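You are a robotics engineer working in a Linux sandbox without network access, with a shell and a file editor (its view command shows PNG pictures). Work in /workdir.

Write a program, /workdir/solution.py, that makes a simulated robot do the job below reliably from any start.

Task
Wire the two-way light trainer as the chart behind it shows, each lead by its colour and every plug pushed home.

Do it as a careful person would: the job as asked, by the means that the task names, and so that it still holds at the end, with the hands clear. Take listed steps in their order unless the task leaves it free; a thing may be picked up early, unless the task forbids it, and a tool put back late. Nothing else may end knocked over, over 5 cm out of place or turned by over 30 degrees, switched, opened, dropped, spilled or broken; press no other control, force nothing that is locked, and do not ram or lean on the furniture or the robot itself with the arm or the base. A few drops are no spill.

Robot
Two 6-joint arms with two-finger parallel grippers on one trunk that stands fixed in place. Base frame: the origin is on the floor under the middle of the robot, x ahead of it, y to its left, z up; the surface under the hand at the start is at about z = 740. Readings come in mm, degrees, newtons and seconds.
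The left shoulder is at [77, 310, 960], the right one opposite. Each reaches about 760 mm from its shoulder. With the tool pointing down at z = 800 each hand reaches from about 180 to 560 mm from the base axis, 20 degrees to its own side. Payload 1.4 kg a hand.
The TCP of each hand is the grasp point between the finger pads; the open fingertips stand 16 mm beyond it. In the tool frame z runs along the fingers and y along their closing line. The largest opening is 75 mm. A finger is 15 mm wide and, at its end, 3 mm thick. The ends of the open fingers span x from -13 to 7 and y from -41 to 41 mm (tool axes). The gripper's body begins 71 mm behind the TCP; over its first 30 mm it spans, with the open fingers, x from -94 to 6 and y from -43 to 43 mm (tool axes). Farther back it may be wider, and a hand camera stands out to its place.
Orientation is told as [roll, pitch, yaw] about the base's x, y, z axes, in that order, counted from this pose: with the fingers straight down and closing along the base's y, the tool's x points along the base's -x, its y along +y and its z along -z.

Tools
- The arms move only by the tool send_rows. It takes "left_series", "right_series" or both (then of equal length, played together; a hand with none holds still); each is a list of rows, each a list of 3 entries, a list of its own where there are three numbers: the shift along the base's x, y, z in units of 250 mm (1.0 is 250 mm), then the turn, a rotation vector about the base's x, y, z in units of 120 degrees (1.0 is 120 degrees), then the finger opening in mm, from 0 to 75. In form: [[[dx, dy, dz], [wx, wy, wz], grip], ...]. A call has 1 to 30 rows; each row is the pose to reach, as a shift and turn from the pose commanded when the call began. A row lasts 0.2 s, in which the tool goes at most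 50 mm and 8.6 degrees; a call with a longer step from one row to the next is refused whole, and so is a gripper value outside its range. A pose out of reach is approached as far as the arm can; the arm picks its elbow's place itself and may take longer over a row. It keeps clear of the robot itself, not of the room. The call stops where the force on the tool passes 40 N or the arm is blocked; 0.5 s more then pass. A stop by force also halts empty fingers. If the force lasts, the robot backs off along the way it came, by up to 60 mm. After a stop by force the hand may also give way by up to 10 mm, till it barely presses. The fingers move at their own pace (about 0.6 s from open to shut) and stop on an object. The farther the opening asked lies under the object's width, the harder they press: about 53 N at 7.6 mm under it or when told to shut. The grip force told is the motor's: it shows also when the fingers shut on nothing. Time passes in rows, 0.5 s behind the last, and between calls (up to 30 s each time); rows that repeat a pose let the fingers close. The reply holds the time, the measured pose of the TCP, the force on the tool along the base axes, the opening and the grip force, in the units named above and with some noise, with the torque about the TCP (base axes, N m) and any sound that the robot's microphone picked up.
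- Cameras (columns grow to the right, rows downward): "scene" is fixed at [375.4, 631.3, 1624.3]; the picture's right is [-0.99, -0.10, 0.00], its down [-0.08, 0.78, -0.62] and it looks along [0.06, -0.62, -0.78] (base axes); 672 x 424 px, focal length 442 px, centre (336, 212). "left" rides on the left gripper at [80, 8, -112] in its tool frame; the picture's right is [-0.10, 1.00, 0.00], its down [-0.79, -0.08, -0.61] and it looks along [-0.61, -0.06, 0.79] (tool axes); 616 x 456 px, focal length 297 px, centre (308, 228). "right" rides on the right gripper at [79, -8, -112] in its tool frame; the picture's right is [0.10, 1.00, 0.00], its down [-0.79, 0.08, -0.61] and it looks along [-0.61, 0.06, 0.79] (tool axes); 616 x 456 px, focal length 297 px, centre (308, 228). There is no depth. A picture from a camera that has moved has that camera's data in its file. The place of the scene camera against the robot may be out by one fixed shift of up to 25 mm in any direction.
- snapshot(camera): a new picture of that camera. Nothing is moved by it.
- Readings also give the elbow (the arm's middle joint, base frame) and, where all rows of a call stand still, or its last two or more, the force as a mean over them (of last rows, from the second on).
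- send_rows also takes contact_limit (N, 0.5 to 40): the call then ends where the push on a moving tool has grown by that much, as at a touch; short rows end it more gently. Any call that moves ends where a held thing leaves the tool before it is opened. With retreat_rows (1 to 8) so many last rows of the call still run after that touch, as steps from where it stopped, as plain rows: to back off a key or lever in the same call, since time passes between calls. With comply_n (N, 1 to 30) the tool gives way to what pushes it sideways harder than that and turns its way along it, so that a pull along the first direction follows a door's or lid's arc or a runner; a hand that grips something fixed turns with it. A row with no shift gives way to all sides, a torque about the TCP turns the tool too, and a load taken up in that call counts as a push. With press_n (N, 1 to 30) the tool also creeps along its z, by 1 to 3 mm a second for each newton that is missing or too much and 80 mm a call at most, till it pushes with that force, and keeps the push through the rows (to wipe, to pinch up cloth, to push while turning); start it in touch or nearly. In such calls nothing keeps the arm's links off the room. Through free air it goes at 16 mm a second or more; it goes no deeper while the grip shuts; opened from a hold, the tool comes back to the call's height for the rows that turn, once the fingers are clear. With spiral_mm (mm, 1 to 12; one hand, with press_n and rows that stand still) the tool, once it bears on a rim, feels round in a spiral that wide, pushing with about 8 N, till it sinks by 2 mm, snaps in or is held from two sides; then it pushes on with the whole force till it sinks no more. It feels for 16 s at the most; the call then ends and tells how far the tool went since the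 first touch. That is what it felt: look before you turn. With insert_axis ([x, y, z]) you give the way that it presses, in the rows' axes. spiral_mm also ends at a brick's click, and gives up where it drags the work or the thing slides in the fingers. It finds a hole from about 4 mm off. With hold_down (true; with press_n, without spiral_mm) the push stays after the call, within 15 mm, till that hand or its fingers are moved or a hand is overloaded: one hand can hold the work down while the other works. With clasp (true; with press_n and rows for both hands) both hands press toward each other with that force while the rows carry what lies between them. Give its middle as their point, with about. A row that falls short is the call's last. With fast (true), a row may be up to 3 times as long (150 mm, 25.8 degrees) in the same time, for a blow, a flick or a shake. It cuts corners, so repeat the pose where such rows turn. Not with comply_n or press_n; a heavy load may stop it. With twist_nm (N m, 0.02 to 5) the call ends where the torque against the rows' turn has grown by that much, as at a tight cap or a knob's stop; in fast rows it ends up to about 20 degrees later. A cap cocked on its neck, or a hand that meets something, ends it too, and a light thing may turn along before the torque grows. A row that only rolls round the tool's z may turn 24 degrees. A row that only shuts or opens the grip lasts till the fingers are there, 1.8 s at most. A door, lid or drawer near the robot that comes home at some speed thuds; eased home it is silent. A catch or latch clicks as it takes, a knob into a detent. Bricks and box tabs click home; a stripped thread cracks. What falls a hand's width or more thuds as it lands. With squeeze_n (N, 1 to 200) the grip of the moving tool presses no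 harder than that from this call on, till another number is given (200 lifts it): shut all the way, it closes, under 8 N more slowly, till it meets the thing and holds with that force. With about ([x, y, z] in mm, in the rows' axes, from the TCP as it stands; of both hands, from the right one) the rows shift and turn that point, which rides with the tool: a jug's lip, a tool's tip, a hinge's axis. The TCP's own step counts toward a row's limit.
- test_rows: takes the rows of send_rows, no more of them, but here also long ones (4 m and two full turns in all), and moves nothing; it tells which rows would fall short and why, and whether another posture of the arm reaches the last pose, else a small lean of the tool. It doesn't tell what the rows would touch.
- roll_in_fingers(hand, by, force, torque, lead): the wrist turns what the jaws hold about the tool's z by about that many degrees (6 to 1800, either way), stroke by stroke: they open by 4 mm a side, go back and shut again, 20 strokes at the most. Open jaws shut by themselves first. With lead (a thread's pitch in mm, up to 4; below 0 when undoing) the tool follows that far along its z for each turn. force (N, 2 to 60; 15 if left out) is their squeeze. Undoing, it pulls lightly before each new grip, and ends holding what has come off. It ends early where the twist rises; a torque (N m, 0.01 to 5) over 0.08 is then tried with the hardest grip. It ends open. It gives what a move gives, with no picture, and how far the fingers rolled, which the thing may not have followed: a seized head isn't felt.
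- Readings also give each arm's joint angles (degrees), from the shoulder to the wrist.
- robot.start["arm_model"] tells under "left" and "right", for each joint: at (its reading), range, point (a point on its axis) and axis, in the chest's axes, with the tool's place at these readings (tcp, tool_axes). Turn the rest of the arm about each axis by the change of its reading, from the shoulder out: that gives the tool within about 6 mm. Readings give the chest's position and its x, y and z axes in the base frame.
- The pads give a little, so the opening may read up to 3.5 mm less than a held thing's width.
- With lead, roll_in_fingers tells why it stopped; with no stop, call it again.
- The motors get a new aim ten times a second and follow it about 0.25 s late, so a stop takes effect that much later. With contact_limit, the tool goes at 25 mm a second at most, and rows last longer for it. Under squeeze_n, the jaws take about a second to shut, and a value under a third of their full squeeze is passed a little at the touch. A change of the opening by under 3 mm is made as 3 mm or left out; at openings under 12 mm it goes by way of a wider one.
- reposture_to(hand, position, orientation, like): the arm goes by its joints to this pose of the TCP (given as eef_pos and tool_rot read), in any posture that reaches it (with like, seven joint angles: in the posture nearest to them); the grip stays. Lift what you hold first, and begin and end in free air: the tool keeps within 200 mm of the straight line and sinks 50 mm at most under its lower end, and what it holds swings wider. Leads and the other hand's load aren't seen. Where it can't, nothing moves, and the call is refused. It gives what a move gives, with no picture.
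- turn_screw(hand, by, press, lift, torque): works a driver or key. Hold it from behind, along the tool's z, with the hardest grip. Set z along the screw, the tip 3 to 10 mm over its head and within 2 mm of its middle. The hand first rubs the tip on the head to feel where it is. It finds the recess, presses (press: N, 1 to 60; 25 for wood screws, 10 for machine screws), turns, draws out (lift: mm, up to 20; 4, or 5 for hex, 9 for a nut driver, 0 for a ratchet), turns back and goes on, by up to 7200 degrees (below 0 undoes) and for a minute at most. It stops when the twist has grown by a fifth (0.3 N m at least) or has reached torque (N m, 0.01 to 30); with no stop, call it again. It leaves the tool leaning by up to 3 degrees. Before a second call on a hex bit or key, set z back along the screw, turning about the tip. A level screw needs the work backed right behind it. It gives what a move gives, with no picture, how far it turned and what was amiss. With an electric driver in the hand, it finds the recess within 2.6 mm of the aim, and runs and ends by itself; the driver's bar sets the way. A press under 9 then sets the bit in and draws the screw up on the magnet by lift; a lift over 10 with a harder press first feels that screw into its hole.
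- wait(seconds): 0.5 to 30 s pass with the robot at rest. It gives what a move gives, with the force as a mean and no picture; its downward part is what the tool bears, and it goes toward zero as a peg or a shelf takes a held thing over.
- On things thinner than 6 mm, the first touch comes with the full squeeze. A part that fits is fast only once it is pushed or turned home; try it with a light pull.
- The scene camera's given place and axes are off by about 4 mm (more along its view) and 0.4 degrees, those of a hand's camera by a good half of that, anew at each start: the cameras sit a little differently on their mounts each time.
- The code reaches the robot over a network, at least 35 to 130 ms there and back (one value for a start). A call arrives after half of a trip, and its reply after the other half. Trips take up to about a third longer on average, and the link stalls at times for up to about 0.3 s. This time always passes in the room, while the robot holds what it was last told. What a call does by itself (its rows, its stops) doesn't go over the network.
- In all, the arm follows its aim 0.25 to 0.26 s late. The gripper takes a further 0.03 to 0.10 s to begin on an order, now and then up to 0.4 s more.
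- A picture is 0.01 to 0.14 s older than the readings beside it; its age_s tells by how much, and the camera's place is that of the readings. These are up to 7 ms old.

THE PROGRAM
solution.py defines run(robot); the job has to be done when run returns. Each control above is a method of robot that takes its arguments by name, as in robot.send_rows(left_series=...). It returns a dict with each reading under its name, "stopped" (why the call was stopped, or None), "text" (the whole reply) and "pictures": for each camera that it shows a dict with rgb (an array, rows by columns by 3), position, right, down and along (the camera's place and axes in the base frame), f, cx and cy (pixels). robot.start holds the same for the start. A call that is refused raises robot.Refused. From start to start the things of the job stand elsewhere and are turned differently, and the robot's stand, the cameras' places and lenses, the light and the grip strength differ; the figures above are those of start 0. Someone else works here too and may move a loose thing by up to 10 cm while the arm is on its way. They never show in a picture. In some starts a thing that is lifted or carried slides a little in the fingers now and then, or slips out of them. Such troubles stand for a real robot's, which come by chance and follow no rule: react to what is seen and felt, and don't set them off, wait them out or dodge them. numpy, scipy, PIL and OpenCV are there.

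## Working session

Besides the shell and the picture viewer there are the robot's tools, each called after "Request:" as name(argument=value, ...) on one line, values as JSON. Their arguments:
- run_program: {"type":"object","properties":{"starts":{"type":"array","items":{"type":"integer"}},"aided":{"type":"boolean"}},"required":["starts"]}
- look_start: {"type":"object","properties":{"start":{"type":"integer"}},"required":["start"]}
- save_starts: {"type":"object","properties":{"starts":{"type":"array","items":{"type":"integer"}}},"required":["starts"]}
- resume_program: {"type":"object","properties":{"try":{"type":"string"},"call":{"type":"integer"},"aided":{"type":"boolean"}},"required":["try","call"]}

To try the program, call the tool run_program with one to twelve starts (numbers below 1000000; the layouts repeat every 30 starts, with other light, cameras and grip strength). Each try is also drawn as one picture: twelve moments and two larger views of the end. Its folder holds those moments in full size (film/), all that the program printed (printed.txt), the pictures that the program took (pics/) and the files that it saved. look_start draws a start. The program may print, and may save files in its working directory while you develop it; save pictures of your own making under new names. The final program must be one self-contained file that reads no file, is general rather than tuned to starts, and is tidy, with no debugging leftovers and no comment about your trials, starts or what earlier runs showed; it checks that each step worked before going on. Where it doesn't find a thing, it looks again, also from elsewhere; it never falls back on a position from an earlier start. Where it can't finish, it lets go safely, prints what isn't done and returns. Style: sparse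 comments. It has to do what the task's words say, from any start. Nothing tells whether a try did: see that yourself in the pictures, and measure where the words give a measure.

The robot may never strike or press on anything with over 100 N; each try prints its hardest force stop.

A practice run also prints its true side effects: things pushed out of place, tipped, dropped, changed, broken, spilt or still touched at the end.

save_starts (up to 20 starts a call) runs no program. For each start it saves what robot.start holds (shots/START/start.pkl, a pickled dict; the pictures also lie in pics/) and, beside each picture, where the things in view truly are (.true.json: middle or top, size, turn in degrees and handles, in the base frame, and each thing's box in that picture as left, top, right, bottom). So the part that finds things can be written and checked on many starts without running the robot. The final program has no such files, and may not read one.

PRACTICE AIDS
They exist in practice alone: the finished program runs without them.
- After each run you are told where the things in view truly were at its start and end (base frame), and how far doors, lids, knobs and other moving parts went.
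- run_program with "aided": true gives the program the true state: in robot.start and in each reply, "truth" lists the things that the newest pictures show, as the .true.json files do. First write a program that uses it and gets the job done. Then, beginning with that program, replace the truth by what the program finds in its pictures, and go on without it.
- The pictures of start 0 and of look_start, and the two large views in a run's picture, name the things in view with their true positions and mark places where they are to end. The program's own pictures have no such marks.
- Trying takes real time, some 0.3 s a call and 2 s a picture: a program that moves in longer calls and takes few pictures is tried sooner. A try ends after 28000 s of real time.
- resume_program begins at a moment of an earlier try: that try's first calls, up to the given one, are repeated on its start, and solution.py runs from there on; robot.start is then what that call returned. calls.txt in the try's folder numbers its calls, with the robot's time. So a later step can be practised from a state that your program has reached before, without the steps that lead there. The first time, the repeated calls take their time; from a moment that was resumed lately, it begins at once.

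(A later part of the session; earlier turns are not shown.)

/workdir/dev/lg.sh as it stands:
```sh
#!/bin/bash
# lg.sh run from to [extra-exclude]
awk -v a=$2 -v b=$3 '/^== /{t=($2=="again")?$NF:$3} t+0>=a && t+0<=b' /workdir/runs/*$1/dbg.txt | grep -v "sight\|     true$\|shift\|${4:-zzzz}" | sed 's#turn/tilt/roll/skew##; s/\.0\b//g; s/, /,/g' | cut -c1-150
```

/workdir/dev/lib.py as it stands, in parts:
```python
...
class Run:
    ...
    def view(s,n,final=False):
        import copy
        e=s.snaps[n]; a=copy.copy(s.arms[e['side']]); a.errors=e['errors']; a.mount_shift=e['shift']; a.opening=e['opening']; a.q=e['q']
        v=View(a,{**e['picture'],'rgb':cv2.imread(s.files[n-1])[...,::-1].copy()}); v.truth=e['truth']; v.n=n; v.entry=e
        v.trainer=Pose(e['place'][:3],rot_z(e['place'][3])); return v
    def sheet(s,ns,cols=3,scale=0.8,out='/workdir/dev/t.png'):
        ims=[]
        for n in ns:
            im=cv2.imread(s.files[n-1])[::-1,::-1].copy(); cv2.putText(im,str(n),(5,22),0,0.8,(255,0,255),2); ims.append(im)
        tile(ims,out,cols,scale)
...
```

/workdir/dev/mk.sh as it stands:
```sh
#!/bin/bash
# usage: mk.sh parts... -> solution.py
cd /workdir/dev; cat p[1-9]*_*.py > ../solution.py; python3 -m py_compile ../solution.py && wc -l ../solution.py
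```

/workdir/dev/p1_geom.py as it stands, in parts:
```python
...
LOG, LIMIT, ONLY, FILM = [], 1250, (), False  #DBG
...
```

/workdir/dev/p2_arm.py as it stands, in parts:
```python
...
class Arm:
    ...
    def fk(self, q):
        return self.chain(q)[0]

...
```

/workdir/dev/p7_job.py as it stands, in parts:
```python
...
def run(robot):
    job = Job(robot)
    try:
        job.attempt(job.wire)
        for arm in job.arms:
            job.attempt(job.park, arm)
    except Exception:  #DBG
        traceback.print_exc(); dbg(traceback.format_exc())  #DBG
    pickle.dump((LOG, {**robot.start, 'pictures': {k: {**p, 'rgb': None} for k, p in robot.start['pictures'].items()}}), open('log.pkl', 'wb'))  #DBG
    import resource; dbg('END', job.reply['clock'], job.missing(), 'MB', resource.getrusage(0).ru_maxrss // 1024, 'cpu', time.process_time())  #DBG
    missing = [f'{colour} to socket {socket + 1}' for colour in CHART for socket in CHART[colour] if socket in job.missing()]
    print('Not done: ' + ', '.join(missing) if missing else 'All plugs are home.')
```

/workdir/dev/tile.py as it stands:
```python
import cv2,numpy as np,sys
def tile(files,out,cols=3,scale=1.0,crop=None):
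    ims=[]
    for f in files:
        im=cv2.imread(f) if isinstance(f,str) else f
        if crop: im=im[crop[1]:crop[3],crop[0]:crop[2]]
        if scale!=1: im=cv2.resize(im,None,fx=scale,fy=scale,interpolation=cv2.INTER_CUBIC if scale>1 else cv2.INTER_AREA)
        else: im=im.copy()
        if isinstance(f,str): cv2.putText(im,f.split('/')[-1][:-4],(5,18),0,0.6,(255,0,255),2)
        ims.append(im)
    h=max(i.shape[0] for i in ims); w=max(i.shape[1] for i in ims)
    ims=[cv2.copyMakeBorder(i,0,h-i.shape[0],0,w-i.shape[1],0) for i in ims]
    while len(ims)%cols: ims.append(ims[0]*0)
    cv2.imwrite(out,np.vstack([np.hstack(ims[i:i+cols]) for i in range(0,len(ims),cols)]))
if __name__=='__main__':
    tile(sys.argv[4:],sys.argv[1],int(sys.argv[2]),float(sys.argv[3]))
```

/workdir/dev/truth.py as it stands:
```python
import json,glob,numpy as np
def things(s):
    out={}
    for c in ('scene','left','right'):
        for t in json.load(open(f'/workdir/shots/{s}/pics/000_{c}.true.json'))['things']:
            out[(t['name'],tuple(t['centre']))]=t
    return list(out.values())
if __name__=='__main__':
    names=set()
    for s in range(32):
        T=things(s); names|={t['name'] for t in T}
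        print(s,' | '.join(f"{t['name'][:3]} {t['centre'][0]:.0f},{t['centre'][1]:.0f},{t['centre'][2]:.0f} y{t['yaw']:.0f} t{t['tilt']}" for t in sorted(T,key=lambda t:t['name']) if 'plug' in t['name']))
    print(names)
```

```bash
cd /workdir/dev && for s in 3 5 7 9 14 17 25 27; do echo -n "$s "; grep calibrated ../runs/015_start$s/dbg.txt | tail -1 | cut -c1-60; done; grep calibrated ../runs/014_start0/dbg.txt | tail -1 | cut -c1-60; grep -m3 "plan black" ../runs/015_start27/dbg.txt ../runs/014_start0/dbg.txt| cut -c1-150; python3 -c "
from truth import things
import collections
print(collections.Counter(t['name'] for s in range(30) for t in things(s)).most_common(30))
print([t for t in things(27) if 'black' in t['name']])"
```

```text
3 calibrated right [513.8, -142.2, 780.0, -2.6] [-3.1, 0.0, 0.
5 calibrated right [475.7, -31.7, 779.8, -1.4] [-1.1, -0.1, 0.
7 calibrated right [460.2, 26.1, 780.2, 0.0] [0.5, -0.1, 0.6, 
9 calibrated right [476.1, -113.5, 779.7, 0.8] [1.8, -0.2, 0.4
14 calibrated right [524.5, -7.9, 779.2, 1.2] [1.7, -0.2, -0.1,
17 calibrated right [380.9, -412.8, 780.0, -44.7] [0.0, -0.3, 0
25 calibrated right [470.5, 138.8, 780.4, 1.5] [0.9, -0.4, 0.3,
27 calibrated right [518.0, -23.5, 779.9, -0.4] [-1.4, -0.0, 0.
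calibrated right [471.6, -71.0, 779.8, 0.2] [0.6, -0.2, 0.4,
../runs/015_start27/dbg.txt: plan black 6 right 13.6 [124.9, -309.1] 114.2 turn/tilt/roll/skew 0.0 25.0 -16.0 -20.0 True
../runs/015_start27/dbg.txt: plan black 4 right 0.0 [-198.9, -392.6] -82.4 turn/tilt/roll/skew 0.0 25.0 0.0 0.0 True
../runs/015_start27/dbg.txt: plan black 4 right 27.1 [167.3, -297.7] 114.3 turn/tilt/roll/skew 0.0 34.0 -32.0 -20.0 True
../runs/014_start0/dbg.txt: plan black 6 right 34.0 [164.3, -274.1] 122.2 turn/tilt/roll/skew 0.0 34.0 -24.0 -30.0 True
../runs/014_start0/dbg.txt: plan black 6 right 28.1 [200.8, -246.4] 122.4 turn/tilt/roll/skew 0.0 25.0 -24.0 -30.0 True
../runs/014_start0/dbg.txt: plan black 6 right 28.1 [200.8, -246.4] 122.4 turn/tilt/roll/skew 0.0 25.0 -24.0 -30.0 True
[('blue plug', 60), ('black plug', 59), ('orange plug', 59), ('grey plug', 58), ('brown plug', 51), ('brown patch lead', 30), ('black patch lead', 30), ('grey patch lead', 30), ('orange patch lead', 30), ('blue patch lead', 30), ('green patch lead', 30), ('green plug', 13)]
[{'name': 'black patch lead', 'centre': [707.0, -405.0, 743.0], 'corners': [[698.0, -329.0, 746.0], [656.0, -348.0, 746.0], [719.0, -464.0, 742.0], [747.0, -451.0, 742.0]], 'top_z': 746.0, 'box': [286, 301, 353, 328]}, {'name': 'black plug', 'centre': [644.0, -320.0, 746.0], 'size': [12.0, 12.0, 46.0], 'yaw': 24.0, 'tilt': 90, 'foot_top_z': [740.0, 752.0], 'box': [346, 294, 374, 304]}, {'name': 'black plug', 'centre': [686.0, -301.0, 746.0], 'size': [12.0, 12.0, 46.0], 'yaw': 24.0, 'tilt': 90, 'foot_top_z': [740.0, 752.0], 'box': [353, 307, 376, 317]}]
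```

```bash
cd /workdir/dev && cat > cfg.sh <<'EOF'
#!/bin/bash
# cfg.sh LIMIT ONLY FILM
cd /workdir/dev; sed -i "s/^LOG, LIMIT, ONLY, FILM = .*/LOG, LIMIT, ONLY, FILM = [], $1, $2, $3  #DBG/" p1_geom.py; ./mk.sh
EOF
chmod +x cfg.sh; ./cfg.sh 240 "('black',)" True
```

```text
1746 ../solution.py
```

Request:
run_program(starts=[0,7,14,27], aided=true)

```text
start 0: the program ran to its end; ended at 242 s after 141 calls; force stops 0; side effects: tw black lead b is still touched; picture: runs/017_start0/film.png
truly, at the start (base frame, mm): brown patch lead middle [591.0, 377.0, 743.0]; brown plug middle [645.0, 285.0, 746.0], turned -162.0 degrees; brown plug middle [601.0, 272.0, 746.0], turned -162.0 degrees; black patch lead middle [707.0, -410.0, 743.0]; black plug middle [631.0, -336.0, 746.0], turned 33.0 degrees; black plug middle [670.0, -311.0, 746.0], turned 33.0 degrees; grey patch lead middle [441.0, 335.0, 743.0]; grey plug middle [451.0, 230.0, 746.0], turned 173.0 degrees; grey plug middle [405.0, 235.0, 746.0], turned 173.0 degrees; orange patch lead middle [432.0, -529.0, 743.0]; orange plug middle [429.0, -424.0, 746.0], turned -11.0 degrees; orange plug middle [474.0, -432.0, 746.0], turned -11.0 degrees; blue patch lead middle [347.0, -427.0, 742.0]; blue plug middle [360.0, -273.0, 746.0], turned -13.0 degrees; blue plug middle [404.0, -283.0, 746.0], turned -13.0 degrees; green patch lead middle [366.0, 242.0, 742.0]
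truly, at the end (base frame, mm): brown patch lead middle [591.0, 377.0, 743.0]; brown plug middle [645.0, 285.0, 746.0], turned -162.0 degrees; brown plug middle [601.0, 272.0, 746.0], turned -162.0 degrees; black patch lead middle [356.0, -59.0, 759.0]; black plug middle [463.0, -7.0, 780.0], turned -90.0 degrees; black plug middle [434.0, -102.0, 778.0], turned -91.0 degrees; grey patch lead middle [441.0, 335.0, 743.0]; grey plug middle [451.0, 230.0, 746.0], turned 173.0 degrees; grey plug middle [405.0, 235.0, 746.0], turned 173.0 degrees; orange patch lead middle [432.0, -529.0, 743.0]; orange plug middle [429.0, -424.0, 746.0], turned -11.0 degrees; orange plug middle [474.0, -432.0, 746.0], turned -11.0 degrees; green patch lead middle [366.0, 242.0, 742.0]; green plug middle [387.0, 71.0, 746.0], turned 173.0 degrees; green plug middle [341.0, 77.0, 746.0], turned 172.0 degrees; wiring chart middle [750.0, -11.0, 873.0], turned -107.0 degrees
Traceback (most recent call last):
  File "solution.py", line 1738, in run
    job.attempt(job.wire)
    ~~~~~~~~~~~^^^^^^^^^^
  File "solution.py", line 1690, in attempt
    step(*arguments)
    ~~~~^^^^^^^^^^^^
  File "solution.py", line 1726, in wire
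    if not self.attempt(self.advance, colour):
           ~~~~~~~~~~~~^^^^^^^^^^^^^^^^^^^^^^
  File "solution.py", line 1690, in attempt
    step(*arguments)
    ~~~~^^^^^^^^^^^^
  File "solution.py", line 1674, in advance
    self.plug_in(colour, plan, choice.socket, anchor)
    ~~~~~~~~~~~~^^^^^^^^^^^^^^^^^^^^^^^^^^^^^^^^^^^^^
  File "solution.py", line 1646, in plug_in
    self.insert(way, colour)
    ~~~~~~~~~~~^^^^^^^^^^^^^
  File "solution.py", line 1558, in insert
    depth = self.peck(way, offset)
  File "solution.py", line 1582, in peck
    self.drive(arm, [way.aim(0), way.aim(-9)], step=20)
    ~~~~~~~~~~^^^^^^^^^^^^^^^^^^^^^^^^^^^^^^^^^^^^^^^^^
  File "solution.py", line 874, in drive
    return self.play(arm, route(arm, [arm.cmd, *goals], **manner) + route(arm, [goals[-1], *(goals[-1] + d for d in then)]))
           ~~~~~~~~~^^^^^^^^^^^^^^^^^^^^^^^^^^^^^^^^^^^^^^^^^^^^^^^^^^^^^^^^^^^^^^^^^^^^^^^^^^^^^^^^^^^^^^^^^^^^^^^^^^^^^^^^
  File "solution.py", line 869, in play
    if reply['clock'] > LIMIT: raise TimeoutError  #DBG
                               ^^^^^^^^^^^^^^^^^^
TimeoutError
Not done: green to socket 1, green to socket 12, blue to socket 2, blue to socket 11, brown to socket 3, brown to socket 4, black to socket 7, grey to socket 6, grey to socket 8, orange to socket 9, orange to socket 10

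start 7: the program ran to its end; ended at 241 s after 139 calls; force stops 0; side effects: none; picture: runs/017_start7/film.png
truly, at the start (base frame, mm): brown patch lead middle [639.0, 460.0, 743.0]; brown plug middle [640.0, 355.0, 746.0], turned 168.0 degrees; brown plug middle [595.0, 364.0, 746.0], turned 168.0 degrees; black patch lead middle [537.0, -435.0, 743.0]; black plug middle [500.0, -336.0, 746.0], turned 8.0 degrees; black plug middle [545.0, -329.0, 746.0], turned 8.0 degrees; grey patch lead middle [446.0, 441.0, 743.0]; grey plug middle [481.0, 341.0, 746.0], turned -173.0 degrees; grey plug middle [436.0, 336.0, 746.0], turned -173.0 degrees; orange patch lead middle [373.0, -404.0, 743.0]; orange plug middle [372.0, -298.0, 746.0], turned -12.0 degrees; orange plug middle [417.0, -309.0, 746.0], turned -11.0 degrees; blue patch lead middle [368.0, -364.0, 743.0]; blue plug middle [388.0, -210.0, 746.0], turned -15.0 degrees; blue plug middle [433.0, -223.0, 746.0], turned -16.0 degrees; green patch lead middle [392.0, 398.0, 742.0]
truly, at the end (base frame, mm): black patch lead middle [361.0, 46.0, 771.0]; black plug middle [458.0, 3.0, 780.0], turned 90.0 degrees; black plug middle [463.0, 93.0, 780.0], turned -90.0 degrees; orange patch lead middle [373.0, -404.0, 743.0]; orange plug middle [372.0, -298.0, 746.0], turned -12.0 degrees; orange plug middle [417.0, -309.0, 746.0], turned -11.0 degrees; blue patch lead middle [368.0, -364.0, 743.0]; blue plug middle [388.0, -210.0, 746.0], turned -15.0 degrees; blue plug middle [433.0, -223.0, 746.0], turned -16.0 degrees; green patch lead middle [392.0, 398.0, 742.0]; wiring chart middle [722.0, -40.0, 873.0], turned -82.0 degrees
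Traceback (most recent call last):
  File "solution.py", line 1738, in run
    job.attempt(job.wire)
    ~~~~~~~~~~~^^^^^^^^^^
  File "solution.py", line 1690, in attempt
    step(*arguments)
    ~~~~^^^^^^^^^^^^
  File "solution.py", line 1729, in wire
    self.attempt(self.press_again, socket)
    ~~~~~~~~~~~~^^^^^^^^^^^^^^^^^^^^^^^^^^
  File "solution.py", line 1690, in attempt
    step(*arguments)
    ~~~~^^^^^^^^^^^^
  File "solution.py", line 1623, in press_again
    self.move(arm, way.aim(depth), settle=True, step=12)
    ~~~~~~~~~^^^^^^^^^^^^^^^^^^^^^^^^^^^^^^^^^^^^^^^^^^^
  File "solution.py", line 884, in move
    stopped = self.drive(arm, goals, DITHER if settle else (), **manner)
  File "solution.py", line 874, in drive
    return self.play(arm, route(arm, [arm.cmd, *goals], **manner) + route(arm, [goals[-1], *(goals[-1] + d for d in then)]))
           ~~~~~~~~~^^^^^^^^^^^^^^^^^^^^^^^^^^^^^^^^^^^^^^^^^^^^^^^^^^^^^^^^^^^^^^^^^^^^^^^^^^^^^^^^^^^^^^^^^^^^^^^^^^^^^^^^
  File "solution.py", line 869, in play
    if reply['clock'] > LIMIT: raise TimeoutError  #DBG
                               ^^^^^^^^^^^^^^^^^^
TimeoutError
Not done: green to socket 1, green to socket 12, blue to socket 2, blue to socket 11, brown to socket 3, brown to socket 4, black to socket 7, grey to socket 6, grey to socket 8, orange to socket 9, orange to socket 10

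start 14: the program ran to its end; ended at 242 s after 143 calls; force stops 0; side effects: none; picture: runs/017_start14/film.png
truly, at the start (base frame, mm): brown patch lead middle [666.0, 442.0, 743.0]; brown plug middle [655.0, 337.0, 746.0], turned 161.0 degrees; brown plug middle [612.0, 351.0, 746.0], turned 161.0 degrees; black patch lead middle [644.0, -457.0, 743.0]; black plug middle [643.0, -351.0, 746.0], turned -12.0 degrees; black plug middle [688.0, -361.0, 746.0], turned -12.0 degrees; grey patch lead middle [569.0, 385.0, 743.0]; grey plug middle [607.0, 287.0, 746.0], turned -172.0 degrees; grey plug middle [561.0, 280.0, 746.0], turned -172.0 degrees; orange patch lead middle [554.0, -424.0, 745.0]; orange plug middle [491.0, -340.0, 746.0], turned 25.0 degrees; orange plug middle [533.0, -319.0, 746.0], turned 24.0 degrees; blue patch lead middle [532.0, -388.0, 743.0]; blue plug middle [430.0, -271.0, 746.0], turned 34.0 degrees; blue plug middle [469.0, -246.0, 746.0], turned 34.0 degrees; green patch lead middle [439.0, 305.0, 742.0]
truly, at the end (base frame, mm): brown patch lead middle [666.0, 442.0, 743.0]; brown plug middle [655.0, 337.0, 746.0], turned 161.0 degrees; brown plug middle [612.0, 351.0, 746.0], turned 161.0 degrees; black patch lead middle [413.0, -1.0, 761.0]; black plug middle [513.0, 43.0, 780.0], turned -90.0 degrees; black plug middle [512.0, -47.0, 780.0], turned -90.0 degrees; grey patch lead middle [569.0, 385.0, 743.0]; grey plug middle [607.0, 287.0, 746.0], turned -172.0 degrees; grey plug middle [561.0, 280.0, 746.0], turned -172.0 degrees; orange patch lead middle [554.0, -424.0, 745.0]; orange plug middle [491.0, -340.0, 746.0], turned 25.0 degrees; orange plug middle [533.0, -319.0, 746.0],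 turned 24.0 degrees; blue patch lead middle [532.0, -388.0, 743.0]; blue plug middle [469.0, -246.0, 746.0], turned 34.0 degrees; green patch lead middle [439.0, 305.0, 742.0]; green plug middle [463.0, 136.0, 746.0], turned -180.0 degrees
Traceback (most recent call last):
  File "solution.py", line 1738, in run
    job.attempt(job.wire)
    ~~~~~~~~~~~^^^^^^^^^^
  File "solution.py", line 1690, in attempt
    step(*arguments)
    ~~~~^^^^^^^^^^^^
  File "solution.py", line 1730, in wire
    self.attempt(self.review)
    ~~~~~~~~~~~~^^^^^^^^^^^^^
  File "solution.py", line 1690, in attempt
    step(*arguments)
    ~~~~^^^^^^^^^^^^
  File "solution.py", line 1703, in review
    self.travel(arm, arm.near(tool.p, *hand_angles(tool.R)))
    ~~~~~~~~~~~^^^^^^^^^^^^^^^^^^^^^^^^^^^^^^^^^^^^^^^^^^^^^
  File "solution.py", line 1256, in travel
    self.move(arm, *goals, goal, settle=settle, straight=False)
    ~~~~~~~~~^^^^^^^^^^^^^^^^^^^^^^^^^^^^^^^^^^^^^^^^^^^^^^^^^^
  File "solution.py", line 884, in move
    stopped = self.drive(arm, goals, DITHER if settle else (), **manner)
  File "solution.py", line 874, in drive
    return self.play(arm, route(arm, [arm.cmd, *goals], **manner) + route(arm, [goals[-1], *(goals[-1] + d for d in then)]))
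           ~~~~~~~~~^^^^^^^^^^^^^^^^^^^^^^^^^^^^^^^^^^^^^^^^^^^^^^^^^^^^^^^^^^^^^^^^^^^^^^^^^^^^^^^^^^^^^^^^^^^^^^^^^^^^^^^^
  File "solution.py", line 869, in play
    if reply['clock'] > LIMIT: raise TimeoutError  #DBG
                               ^^^^^^^^^^^^^^^^^^
TimeoutError
Not done: green to socket 1, green to socket 12, blue to socket 2, blue to socket 11, brown to socket 3, brown to socket 4, grey to socket 6, grey to socket 8, orange to socket 9, orange to socket 10

start 27: the program ran to its end; ended at 241 s after 129 calls; force stops 0; side effects: none; picture: runs/017_start27/film.png
truly, at the start (base frame, mm): brown patch lead middle [677.0, 391.0, 743.0]; brown plug middle [704.0, 288.0, 746.0], turned -178.0 degrees; brown plug middle [658.0, 287.0, 746.0], turned -178.0 degrees; black patch lead middle [707.0, -405.0, 743.0]; black plug middle [644.0, -320.0, 746.0], turned 24.0 degrees; black plug middle [686.0, -301.0, 746.0], turned 24.0 degrees; grey patch lead middle [428.0, 378.0, 743.0]; grey plug middle [465.0, 279.0, 746.0], turned -147.0 degrees; orange patch lead middle [543.0, -451.0, 743.0]; orange plug middle [467.0, -380.0, 746.0], turned 34.0 degrees; orange plug middle [505.0, -353.0, 746.0], turned 35.0 degrees; blue patch lead middle [392.0, -253.0, 742.0]; blue plug middle [388.0, -98.0, 746.0], turned -7.0 degrees; blue plug middle [434.0, -103.0, 746.0], turned -7.0 degrees; green patch lead middle [396.0, 220.0, 742.0]; green plug middle [417.0, 51.0, 746.0], turned 180.0 degrees
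truly, at the end (base frame, mm): brown patch lead middle [677.0, 391.0, 743.0]; brown plug middle [704.0, 288.0, 746.0], turned -178.0 degrees; brown plug middle [658.0, 287.0, 746.0], turned -178.0 degrees; black patch lead middle [705.0, -403.0, 743.0]; black plug middle [657.0, -310.0, 746.0], turned 14.0 degrees; black plug middle [686.0, -301.0, 746.0], turned 24.0 degrees; grey patch lead middle [428.0, 378.0, 743.0]; grey plug middle [504.0, 304.0, 746.0], turned -147.0 degrees; orange patch lead middle [543.0, -451.0, 743.0]; orange plug middle [467.0, -380.0, 746.0], turned 34.0 degrees; blue patch lead middle [392.0, -253.0, 742.0]; green patch lead middle [396.0, 220.0, 742.0]; brown banded coil middle [430.0, 544.0, 766.0], turned -90.0 degrees; wiring chart middle [786.0, -4.0, 873.0], turned -102.0 degrees; grey banded coil middle [438.0, 632.0, 766.0], turned -90.0 degrees; wing nut middle [502.0, 525.0, 749.0], turned -90.0 degrees
Traceback (most recent call last):
  File "solution.py", line 1738, in run
    job.attempt(job.wire)
    ~~~~~~~~~~~^^^^^^^^^^
  File "solution.py", line 1690, in attempt
    step(*arguments)
    ~~~~^^^^^^^^^^^^
  File "solution.py", line 1726, in wire
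    if not self.attempt(self.advance, colour):
           ~~~~~~~~~~~~^^^^^^^^^^^^^^^^^^^^^^
  File "solution.py", line 1690, in attempt
    step(*arguments)
    ~~~~^^^^^^^^^^^^
  File "solution.py", line 1674, in advance
    self.plug_in(colour, plan, choice.socket, anchor)
    ~~~~~~~~~~~~^^^^^^^^^^^^^^^^^^^^^^^^^^^^^^^^^^^^^
  File "solution.py", line 1638, in plug_in
    arm, hold = plan.arm, self.pick(colour, plan)
                          ~~~~~~~~~^^^^^^^^^^^^^^
  File "solution.py", line 1434, in pick
    plug = self.grasp(plan, locate)
  File "solution.py", line 1407, in grasp
    gap = self.set_down(arm, target @ grasp)
  File "solution.py", line 1422, in set_down
    if self.drive(arm, shaken([high, *np.linspace(low, press, 5)[:-1]]) + [press], 0.8 * DITHER[2:], step=16):
       ~~~~~~~~~~^^^^^^^^^^^^^^^^^^^^^^^^^^^^^^^^^^^^^^^^^^^^^^^^^^^^^^^^^^^^^^^^^^^^^^^^^^^^^^^^^^^^^^^^^^^^
  File "solution.py", line 874, in drive
    return self.play(arm, route(arm, [arm.cmd, *goals], **manner) + route(arm, [goals[-1], *(goals[-1] + d for d in then)]))
           ~~~~~~~~~^^^^^^^^^^^^^^^^^^^^^^^^^^^^^^^^^^^^^^^^^^^^^^^^^^^^^^^^^^^^^^^^^^^^^^^^^^^^^^^^^^^^^^^^^^^^^^^^^^^^^^^^
  File "solution.py", line 869, in play
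    if reply['clock'] > LIMIT: raise TimeoutError  #DBG
                               ^^^^^^^^^^^^^^^^^^
TimeoutError
Not done: green to socket 1, green to socket 12, blue to socket 2, blue to socket 11, brown to socket 3, brown to socket 4, black to socket 5, black to socket 7, grey to socket 6, grey to socket 8, orange to socket 9, orange to socket 10
```

```bash
cd /workdir/dev; sed -i "s/        traceback.print_exc(); dbg(traceback.format_exc())  #DBG/        print(traceback.format_exc().splitlines()[-1]); dbg(traceback.format_exc()[-(20 if job.reply['clock'] > LIMIT else 1500):])  #DBG/" p7_job.py; for s in 0 27; do echo "#### $s"; ./lg.sh 017_start$s 1 400 "File\|~\|^    self\|^    step\|^    job" | head -110; done
```

```text
#### 0
== black 61.2 []
  !! lag [0.3,1.6,-5.7,3,0.5,0.6] q [-5.6,59,37.1,75.7,86.1,-7.5] F [2.8,0,-0.3]
  scan 17 black 0.61/0.00@[163,-276,123] 0.59/0.00@[201,-251,123] true [163,-272,123] [202,-247,123]
 plan black 4 right 60 35 1.5 [201.1,-250.9] 123.1  180 34 16 -20 False
 tug 500
  !! lag [-0.2,-0.1,5.6,-3.9,-1.5,0.4] q [1.1,64.4,38.2,47.7,113.7,62.2] F [-0.2,-0.6,0.9]
  !! lag [-0.6,-4.1,5.6,-3.5,-1.3,-0.3] q [2.8,78.1,28.6,53.5,119.3,76.4] F [4.1,0.1,-1]
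  scan 18 black 0.42/0.01@[202,-242,121] true [163,-272,123] [202,-247,123]
  scan 19 black 0.53/0.02@[204,-242,122] 0.53/0.02@[167,-268,126] true [163,-272,123] [202,-247,123]
    lined 1 [2.4,0.5,10.3]
  touch [1.7,3.6,-5.1] gap -5.3 F [-1.3,0.4,3.9]
  grip 10.8
  lifted 20 10.8 stray 0
  rest 1.3 [-128,72,-60]
  landing 0.5 [-74,-163.9] -79.9
   film [169.4,-249.6,379.4] ('bla',[231,-246,103],-24) ('bla',[179,-247,376],178)
   film [-46.1,-221.8,396] ('bla',[23,-223,97],-19) ('bla',[-39,-221,388],-179)
   film [-60.1,-111.8,246.1] ('bla',[27,-233,47],-47) ('bla',[-53,-106,238],-162)
== black 117.4 []
  scan 21 black 0.64/0.00@[-67,-7,-59] true [-67,-1,-59] [-130,61,-38]
 plan black 4 left 0 0 0 [-66.7,-7.1] -58.6  0 25 0 0 True
  scan 22 black 0.72/0.01@[-66,-1,-59] true [-67,-1,-59] [-130,61,-38]
    lined 1 [1.6,-1.3,1.4]
  touch [-4.5,-0.9,-1] gap -1.1 F [-1.4,2.1,7]
  grip 11.2
  lifted 23 11.2 stray 0
   hold [1.2,0.2,-0.9] 84
  landing 2.4 [-98,-137] -85.1
   film [-97.1,24.7,387.3] ('bla',[-87,6,388],-49) ('bla',[-130,64,62],106)
   film [-81.6,-204.9,397.7] ('bla',[-78,-224,405],-60) ('bla',[-97,-191,63],94)
   film [-91.5,-109.9,237.4] ('bla',[-87,-129,240],-57) ('bla',[-106,-167,-32],100)
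    lined 1 [-1.1,1.7,-1.5]
   hold [0.3,0.1,-0] 84
  seen [-15.2,1.4,-1.4] [([-40.1,2.3,-1.2],0,90)]
    lined 4 [-0.6,-0.1,0.3]
   met (0,0) [4.3,1.3,0] F [-4.4,2,-2.4]
   tried [15.1,2.8,0.7] F [-9.9,1.2,-2]
   push 17 [18.4,3.8,0.5] F [-18.7,1,1.8] False
   push 22 [20.1,4.6,0.8] F [-21.5,1.8,-0.3] False
  !! 194 None snap
   push 26 [25,5.2,1.3] F [-21.8,0.6,-0.9] True
   eased [16.3,-0.4,-0.3] F [-0.1,0.2,1]
== black 201.3 [4]
  scan 25 black 0.71/0.00@[-73,-105,-63] true [-76,-103,-53]
 plan black 6 right 0 0 0 [-73.2,-105.4] -63.3  0 25 0 0 True
  scan 26 black 0.54/0.02@[-74,-104,-49] true [-76,-103,-53]
    lined 1 [-1.7,-0.4,-1.7]
  touch [-1.4,-2.8,-1.7] gap -1.9 F [-0.9,-0.2,3.4]
  grip 11.2
  lifted 27 11.2 stray 0
   hold [7.4,1.2,8.6] 65
    lined 1 [-0.6,1.4,-0.8]
   hold [-0.8,-0.2,1.7] 75
  seen [-16.2,2.4,-1.2] [([-46.6,4,1.3],1,82)]
    lined 2 [1.7,-0.1,1.1]
   met (0,0) [7.6,-3.1,2.2] F [-4.5,-2.1,1]
   tried [10,-3.7,3] F [-13.8,-0.6,2.2]
Traceback (most recent call last):
TimeoutError

END 241.9 [0,1,2,3,5,6,7,8,9,10,11] MB 211 cpu 18.8
#### 27
== black 56.4 []
  scan 17 black 0.58/0.00@[121,-310,114] 0.53/0.00@[161,-292,114] true [132,-302,114] [174,-283,114]
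 plan black 6 right 15.5 15.5 3.200000047683716 [121,-310.4] 114.3  0 25 -16 -20 True
  scan 18 black 0.64/0.00@[164,-302,114] 0.58/0.10@[125,-319,113] true [132,-302,114] [174,-283,114]
  scan 19 black 0.73/0.00@[165,-304,113] 0.50/0.09@[125,-320,113] true [132,-302,114] [174,-283,114]
    lined 1 [-1.9,0.5,-3.3]
  touch [2.3,5.1,-6.1] gap -6.3 F [-1.2,0,4.4]
  grip 0
  SETBACK the fingers are empty
== black 81.9 []
  scan 20 black 0.61/0.00@[126,-306,110] 0.49/0.00@[161,-292,113] true [137,-299,110] [174,-283,114]
 plan black 6 right 38.7 38.7 0 [126.5,-306.2] 109.8  0 34 -16 -30 True
 tug 500
  scan 21 black 0.67/0.00@[161,-305,114] 0.64/0.00@[128,-318,109] true [137,-299,110] [174,-283,114]
  scan 22 black 0.68/0.00@[161,-305,115] 0.64/0.00@[128,-318,109] true [137,-299,110] [174,-283,114]
    lined 1 [1.3,-0.1,-0.2]
  touch [1.6,7.4,-5.7] gap -6 F [-0.5,-0.6,3.1]
  grip 0
  SETBACK the fingers are empty
== black 105.4 []
  scan 23 black 0.53/0.00@[127,-305,108] 0.45/0.00@[162,-291,113] true [137,-298,109] [174,-283,114]
 plan black 6 right 51.9 51.9 13.300000190734863 [127.2,-304.7] 107.9  0 34 -16 -20 True
 tug 500
  scan 24 black 0.72/0.00@[163,-305,114] 0.67/0.02@[130,-317,107] true [137,-298,109] [174,-283,114]
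  scan 25 black 0.70/0.00@[164,-307,114] 0.67/0.03@[131,-320,107] true [137,-298,109] [174,-283,114]
    lined 1 [-0.8,0.4,-2.1]
  touch [0.9,5.5,-6.2] gap -6.3 F [-3.1,0.7,-0.5]
  grip 0
  SETBACK the fingers are empty
== black 128.6 []
  !! lag [0.1,-2.2,3.2,-1.9,-0.3,0.5] q [-1.6,50.6,50.6,68.1,91.2,-4] F [3.3,-0.4,1]
  scan 26 black 0.55/0.00@[123,-304,109] 0.47/0.00@[162,-291,113] true [133,-298,109] [174,-283,114]
 plan black 6 right 71.4 71.4 9.699999809265137 [123.1,-303.9] 109.4  0 34 -16 -20 True
 tug 500
  scan 27 black 0.70/0.00@[163,-306,114] 0.63/0.05@[126,-318,108] true [133,-298,109] [174,-283,114]
  scan 28 black 0.71/0.00@[163,-306,114] 0.65/0.04@[127,-318,108] true [133,-298,109] [174,-283,114]
    lined 2 [-1.6,0.7,-2.7]
  touch [-0.2,4.9,-5.8] gap -6 F [1.4,-1.8,3.1]
  grip 0
  SETBACK the fingers are empty
== black 154.2 []
  scan 29 black 0.52/0.00@[129,-300,107] 0.41/0.00@[162,-291,113] true [140,-293,106] [174,-283,114]
 plan black 6 right 93.4 93.4 15.899999618530273 [129.1,-300.2] 106.5  0 34 -16 -20 True
 tug 500
  scan 30 black 0.71/0.00@[163,-305,114] 0.68/0.02@[132,-313,105] true [140,-293,106] [174,-283,114]
  scan 31 black 0.70/0.00@[164,-305,115] 0.57/0.02@[133,-313,105] true [140,-293,106] [174,-283,114]
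    lined 1 [-1.2,0.5,-3.1]
  touch [2,7,-6.3] gap -6.3 F [-3.4,1.3,2.2]
  grip 0
  SETBACK the fingers are empty
== black 178.2 []
  scan 32 black 0.54/0.00@[137,-301,105] 0.48/0.72@[162,-291,114] true [146,-294,106] [174,-283,114]
 plan black 6 right 97.2 97.2 12 [136.6,-300.5] 104.9  0 34 -16 -20 True
 tug 500
  scan 33 black 0.68/0.51@[164,-306,115] 0.63/0.03@[139,-314,104] true [146,-294,106] [174,-283,114]
  SETBACK a pose is out of reach
== black 190.2 []
  scan 34 black 0.51/0.00@[137,-300,104] 0.50/0.72@[162,-291,115] true [146,-294,106] [174,-283,114]
 plan black 6 right 116.9 116.9 17.5 [136.6,-299.7] 103.6  0 34 -16 -20 True
 tug 500
  scan 35 black 0.67/0.71@[163,-305,115] 0.57/0.00@[138,-315,104] true [146,-294,106] [174,-283,114]
  SETBACK a pose is out of reach
== black 202.4 []
  scan 36 black 0.52/0.00@[136,-300,104] 0.48/0.62@[162,-291,114] true [146,-294,106] [174,-283,114]
 plan black 6 right 130.5 130.5 16.600000381469727 [136.4,-300.3] 104.2  0 34 -16 -30 True
 tug 500
  scan 37 black 0.59/0.99@[162,-302,115] 0.57/0.00@[137,-311,105] true [146,-294,106] [174,-283,114]
  scan 38 black 0.55/0.97@[162,-304,116] 0.48/0.00@[137,-313,105] true [146,-294,106] [174,-283,114]
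    lined 1 [0.6,-1.6,0.3]
  touch [1.3,6.3,-5.4] gap -5.7 F [-0.7,-1.1,3.2]
  grip 0
  SETBACK the fingers are empty
== black 225.4 []
  scan 39 black 0.52/0.00@[136,-299,102] 0.51/0.72@[162,-291,115] true [147,-292,104] [174,-283,114]
 plan black 6 right 116.5 91.5 16.200000762939453 [136.1,-299] 102.1  180 6 16 -20 False
 tug 500
  scan 40 black 0.67/0.02@[138,-296,103] 0.65/0.05@[164,-289,115] true [147,-292,104] [174,-283,114]
    lined 1 [-1.9,-1.2,-3.5]
Traceback (most recent call last):
TimeoutError

END 241.2 [0,1,2,3,4,5,6,7,8,9,10,11] MB 159 cpu 27.8
```

```bash
cd /workdir/dev && grep -h "calibrated" ../runs/017_start27/dbg.txt ../runs/015_start27/dbg.txt; grep -A12 -m1 "plan black" ../runs/015_start27/dbg.txt | cut -c1-140; python3 - <<'EOF'
from lib import *
r=Run('017_start27')
r.sheet([17,19,22,40],2,1.0)
k=0
for t,e in r.log:
    if t=='snap': k=e['n']
    elif k==19:
        a=r.arms['right']; print(e['by'],a.fk(e['q']).p,a.fk(e['cmd']).p-a.fk(e['q']).p,e['cmd']-e['q'],e['F'],e['opening'])
print(r.view(19).entry['q'])
EOF
```

```text
calibrated left [519.7, -21.6, 779.9, -0.2] [-0.0, -0.4, 0.6, -0.9, -0.1, 0.8, 0.1, 0.1, -0.1, 0.1, -0.1]
calibrated right [517.6, -23.9, 779.9, -0.4] [-1.4, -0.0, 0.4, 0.9, -1.2, 1.1, 0.2, 0.2, -0.0, -0.1, 0.1]
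calibrated left [519.8, -21.6, 779.9, -0.1] [-0.0, -0.4, 0.6, -0.8, -0.1, 0.8, 0.1, 0.1, -0.2, 0.0, -0.1]
calibrated right [518.0, -23.5, 779.9, -0.4] [-1.4, -0.0, 0.3, 0.9, -1.2, 1.1, 0.2, 0.1, 0.0, -0.0, 0.1]
 plan black 6 right 13.6 [124.9, -309.1] 114.2 turn/tilt/roll/skew 0.0 25.0 -16.0 -20.0 True
  scan 45 black 0.73@[166, -295, 114] 0.65@[126, -313, 113]
     true [135, -302, 115] [176, -282, 115]
  !! lag [-0.0, -1.8, 3.1, -1.8, 0.0, -0.2] q [-7.1, 73.6, 33.1, 61.0, 63.9, -102.4] F [2.8, -1.4, 0.2]
  scan 46 black 0.61@[127, -314, 114] 0.60@[167, -298, 114]
     true [135, -302, 115] [176, -282, 115]
  touch [2.7, 3.4, -3.7] gap -3.9 F [3.1, -1.4, 4.4]
  grip 11.2 [0.9, -0.3, -0.9]
  lifted 47 11.2 stray 0.0
   hold [4.0, 0.5, 0.8] 78
  before [-15.1, 0.6, -1.2]
   hold [0.1, -0.1, 0.1] 83
  sight 48 right 138 86 [-0.0, 0.1, -0.2] [-0.0, 0.0, 0.1]
['line_up', 'move', 'drive'] [ 646.  -346.4  781.4] [ 1.7 -0.4  3.4] [ 0.  -0.2 -0.3 -0.   0.1  0.1] [-1.8  0.2  0.3] 29.0
['grasp', 'set_down', 'drive'] [ 642.5 -346.8  761.5] [ -5.4  -0.4 -12.4] [ 0.   1.3 -0.2  0.4  0.5  0.1] [-1.2  0.   4.4] 29.0
['pick', 'grasp', 'set_grip'] [ 649.7 -347.6  764.7] [-12.6   0.4 -15.6] [ 0.1  1.5 -0.3  2.1  0.8  0.4] [ 1.5 -1.6  1.8] 0.0
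['attempt', 'recover', 'set_grip'] [ 645.9 -347.4  761.2] [ -8.8   0.2 -12.1] [0.1 0.9 0.3 1.  0.8 0.3] [-2.8  0.1  3.7] 24.8
['attempt', 'recover', 'drive'] [ 631.7 -348.3  884.8] [ 2.4  1.9 15.7] [ 0.4 -0.7 -1.9  1.1  0.5  0.6] [-3.3  0.1 -1. ] 25.1
['travel', 'move', 'drive'] [ 561.2 -325.2  895.5] [1.5 2.  3.3] [ 0.4  0.7 -2.2  1.2  0.5  0.2] [-4.7  0.2 -0.1] 50.2
[  -7.9   75.3   27.5   64.9   63.3 -104.9]
```

View /workdir/dev/t.png

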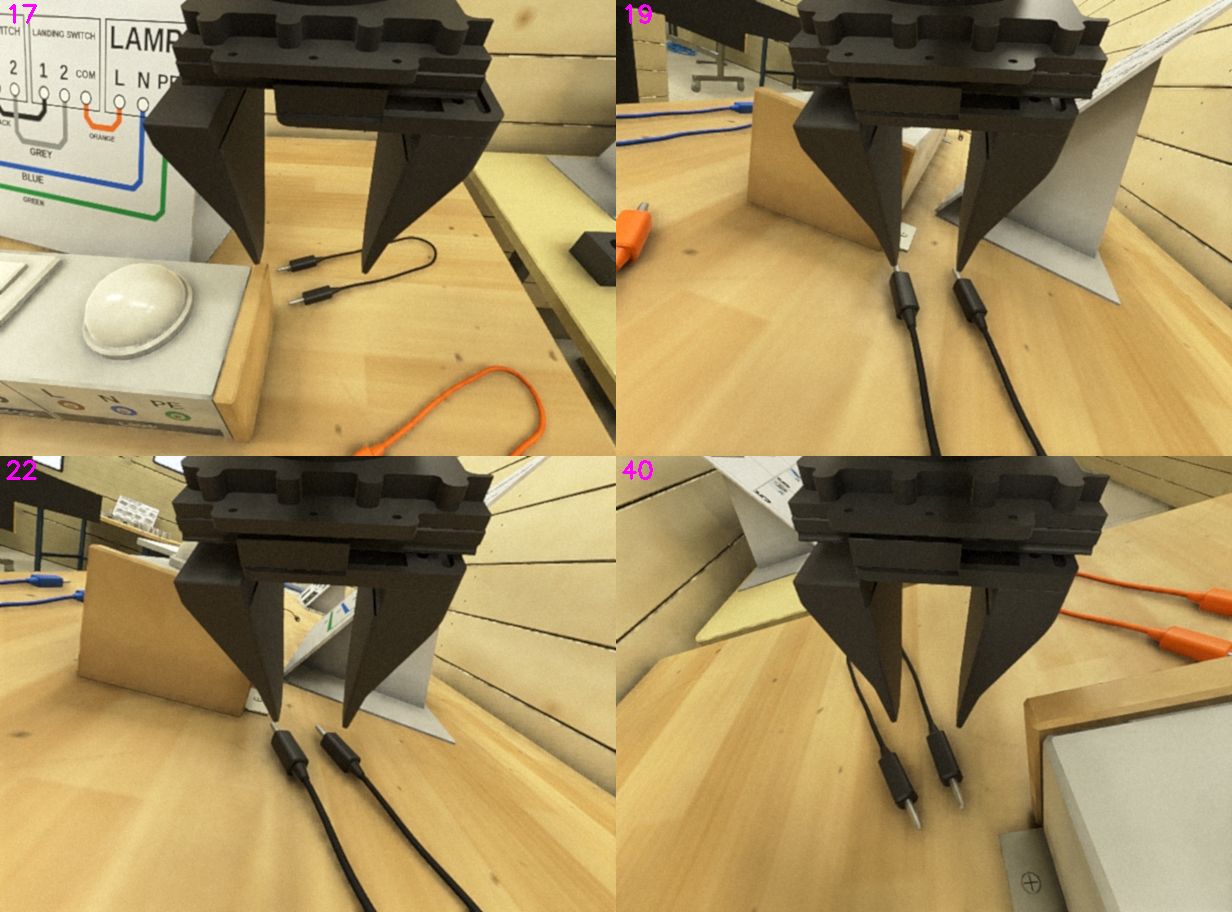

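```bash
cd /workdir/dev && for s in 7 14; do echo "#### $s"; ./lg.sh 017_start$s 1 400 "File\|~\|^    self\|^    step\|^    job\|^    if\|^    ret\|^    stop" | head -75; done
```

```text
#### 7
== black 59.3 []
  scan 17 black 0.69/0.00@[31,-376,98] 0.62/0.00@[76,-369,98] true [41,-369,98] [86,-362,98]
 plan black 4 right 0 0 0 [75.8,-369.3] 97.7  0 25 0 0 True
  scan 18 black 0.63/0.09@[75,-375,99] true [41,-369,98] [86,-362,98]
    lined 1 [-0.2,0.3,0.2]
  touch [-0.7,1,-2.5] gap -2.6 F [0.4,-0.7,4.6]
  grip 11
  lifted 19 11 stray 0
   hold [3.5,0.7,0.2] 69
  landing 0 [-82,-167] -81.8
   film [49,-348,381.9] ('bla',[14,-319,51],171) ('bla',[79,-343,383],-2)
   film [-55.4,-219.3,393] ('bla',[-95,-209,64],-171) ('bla',[-27,-207,392],17)
   film [-70.3,-108.8,250.5] ('bla',[-106,-173,-22],149) ('bla',[-44,-91,250],33)
    lined 1 [0.8,-1.1,-1.6]
   hold [0,-0,0.3] 82
  seen [-14.6,-1.6,-4.4] [([-27.5,4.1,-6.9],0,90)]
    lined 4 [-1.6,-0.4,-3.3]
   met (0,0) [1.6,0.9,3.4] F [-5.8,-1.9,0.7]
   tried [5,-1.3,3.6] F [-14.5,-1.4,0.5]
    lined 4 [-1.2,-0.9,-1.9]
   met (0,0) [0.3,1.7,3.9] F [-4.8,-1.6,-0.9]
   tried [4,-0.2,4.9] F [-10.5,2.5,2.8]
    lined 1 [0.9,-0.2,-0.1]
   met (0,-2.5) [4.3,-1.9,0.6] F [-4.9,-2.8,-0.2]
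   tried [13.8,-4,1.7] F [-10.3,-0.9,-0.7]
  !! 149.1 None snap
   push 17 [21.3,-5.2,2.4] F [-13.2,2.6,3.1] True
   eased [14.9,-0.3,1.3] F [-0.6,1.2,1.2]
== black 155.7 [4]
  scan 23 black 0.73/0.00@[-117,-150,-65] true [-100,-158,115]
 plan black 6 left 0 0 0 [-116.6,-149.7] -65.1  0 25 0 0 True
  scan 24 black 0.72/0.00@[-118,-149,-66] true [-100,-158,115]
    lined 1 [0.8,-1.5,1.2]
  touch [-3.6,-1.1,0.2] gap 0.1 F [-0.8,1.7,5]
  grip 11
  lifted 25 11 stray 0
   hold [2.5,0.2,3.9] 58
    lined 1 [-2.6,0.5,-4.2]
   hold [-0.1,-0.1,1.3] 60
  seen [-16.9,-0.2,-4.6] [([-35,2.8,-3.8],-180,94)]
    lined 1 [-1.2,0.6,-0.9]
   met (0,0) [7.2,1.1,2.6] F [-4.4,1.1,-0.1]
   tried [10.1,3.7,3] F [-13.1,1.9,2.1]
    lined 2 [-1.4,0.3,-0.4]
   met (0,0) [1.4,1.1,0.7] F [-5.5,0.7,-0.1]
   tried [4.2,3.4,2.2] F [-12.6,-0.8,-1.7]
    lined 3 [-0.8,-0.4,0.9]
   met (0,-2.5) [4.6,3.5,-0.8] F [-3.9,0.1,-0.2]
   tried [10.2,5.9,0.2] F [-12.5,3.3,2]
   push 17 [13.2,7.5,0.4] F [-18.6,4.2,2.4] False
   push 22 [15.8,8.7,1.3] F [-20.7,-0,2.1] False
   push 26 [17.7,9.8,1.2] F [-25.3,-0.2,5.5] False
   push 30 [19.6,10.4,1.8] F [-27.5,0.9,5.8] False
   eased [9.1,0.6,0.1] F [1.6,-0.6,1.8]
== again 6 left -46 9 30 232.8
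    lined 1 [1.5,-0.4,1.8]
Traceback (most recent call last):
TimeoutError

END 240.9 [0,1,2,3,5,6,7,8,9,10,11] MB 169 cpu 17.8
#### 14
== black 55.5 []
  scan 17 black 0.66/0.00@[122,-339,75] 0.44/0.00@[167,-349,78] true [111,-352,77] [156,-363,77]
 plan black 4 right 10.1 10.1 0 [121.9,-339.4] 74.6  0 34 -16 0 True
  scan 18 black 0.70/0.00@[165,-353,77] 0.66/0.00@[122,-343,76] true [111,-352,77] [156,-363,77]
    lined 1 [-0.9,0.5,1.8]
  touch [-0.8,4.8,-2.8] gap -2.5 F [-2.8,0.5,2.5]
  grip 10.9
  lifted 19 10.9 stray 0
   hold [4.4,1.2,-1.7] 85
  landing 0 [-82,-167] -81.8
   film [200.1,-321.9,377.5] ('bla',[212,-340,389],-5) ('bla',[169,-346,45],-179)
   film [-53.5,-221.5,398.8] ('bla',[-37,-227,401],7) ('bla',[-85,-231,73],-166)
   film [-67,-112.1,253.6] ('bla',[-49,-110,256],21) ('bla',[-114,-193,-23],-157)
    lined 1 [1.3,-1.3,-1.2]
   hold [0.2,0.1,-0.3] 84
  seen [-13.5,-2,-2.9] [([-37.4,-10.6,-5.2],-1,90)]
    lined 2 [0.8,0.1,-0.2]
   met (0,0) [4.6,-1.8,0.5] F [-6.2,-3.6,-1.2]
   tried [14.9,-2.4,1.5] F [-12.7,-1.7,-0.4]
  !! 117.8 None snap
   push 17 [20.8,-2.8,1.8] F [-14.3,0.6,2.5] True
   eased [14.9,-0.6,0.4] F [-0.8,-0.4,0.2]
== black 124.8 [4]
  scan 21 black 0.77/0.00@[-109,-117,-62] true [-114,-125,-63]
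 plan black 6 left 0 0 0 [-109.1,-117.3] -61.6  0 25 0 0 True
  scan 22 black 0.72/0.02@[-109,-120,-61] true [-114,-125,-63]
    lined 2 [-1,0.6,-2.2]
  touch [-0.8,-0.1,2.7] gap 2.7 F [1.7,0,5.4]
  grip 11.2
  lifted 23 10.9 stray 0
   hold [-2.7,-0.5,0.9] 85
    lined 1 [-0.5,0.2,1.2]
   hold [-0.3,-0,0] 74
  seen [-14.3,1,1.9] [([-41.5,-8.5,1.7],-1,92)]
    lined 4 [-0,0.4,-2.3]
   met (0,0) [2.8,-1.5,4.7] F [-7.3,3.3,0.4]
   tried [6,0.3,5.3] F [-14.5,2.4,1.5]
    lined 3 [-0.1,0.4,-0.1]
   met (0,0) [0.6,-0.4,3.5] F [-5.9,2.9,-1.2]
   tried [3.8,1.2,4.4] F [-12.9,0.5,1.8]
    lined 2 [0.9,-0.7,0.7]
   met (0,-2.5) [0.9,0.2,2] F [-6,1.7,0.3]
   tried [3.8,1.9,2.4] F [-15,2,0.6]
    lined 4 [0.9,1.2,2.1]
   met (0,2.5) [0.9,-0,4.5] F [-6.8,1.9,-1.3]
   tried [3.9,1.6,5.4] F [-10.1,-1.4,1.3]
    lined 1 [-0.4,-0.9,1.2]
   hold [0.1,-0,0.4] 82
  seen [-14,-0.4,0.7] [([-39.5,-10.5,-0.3],-1,92)]
    lined 1 [1.1,-0.3,0.9]
   met (0,0) [4.7,3.1,-0.7] F [-5.8,3.5,-1]
   tried [13.6,5,0.1] F [-11.7,2,-0.7]
  !! 223.1 None snap
   push 17 [20.3,5.9,1.1] F [-13.6,-0.7,1.7] True
   eased [14.8,1.9,-0.3] F [-0.5,0.8,-1.2]
Traceback (most recent call last):
TimeoutError

END 241.5 [0,1,2,3,5,7,8,9,10,11] MB 169 cpu 19.4
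```

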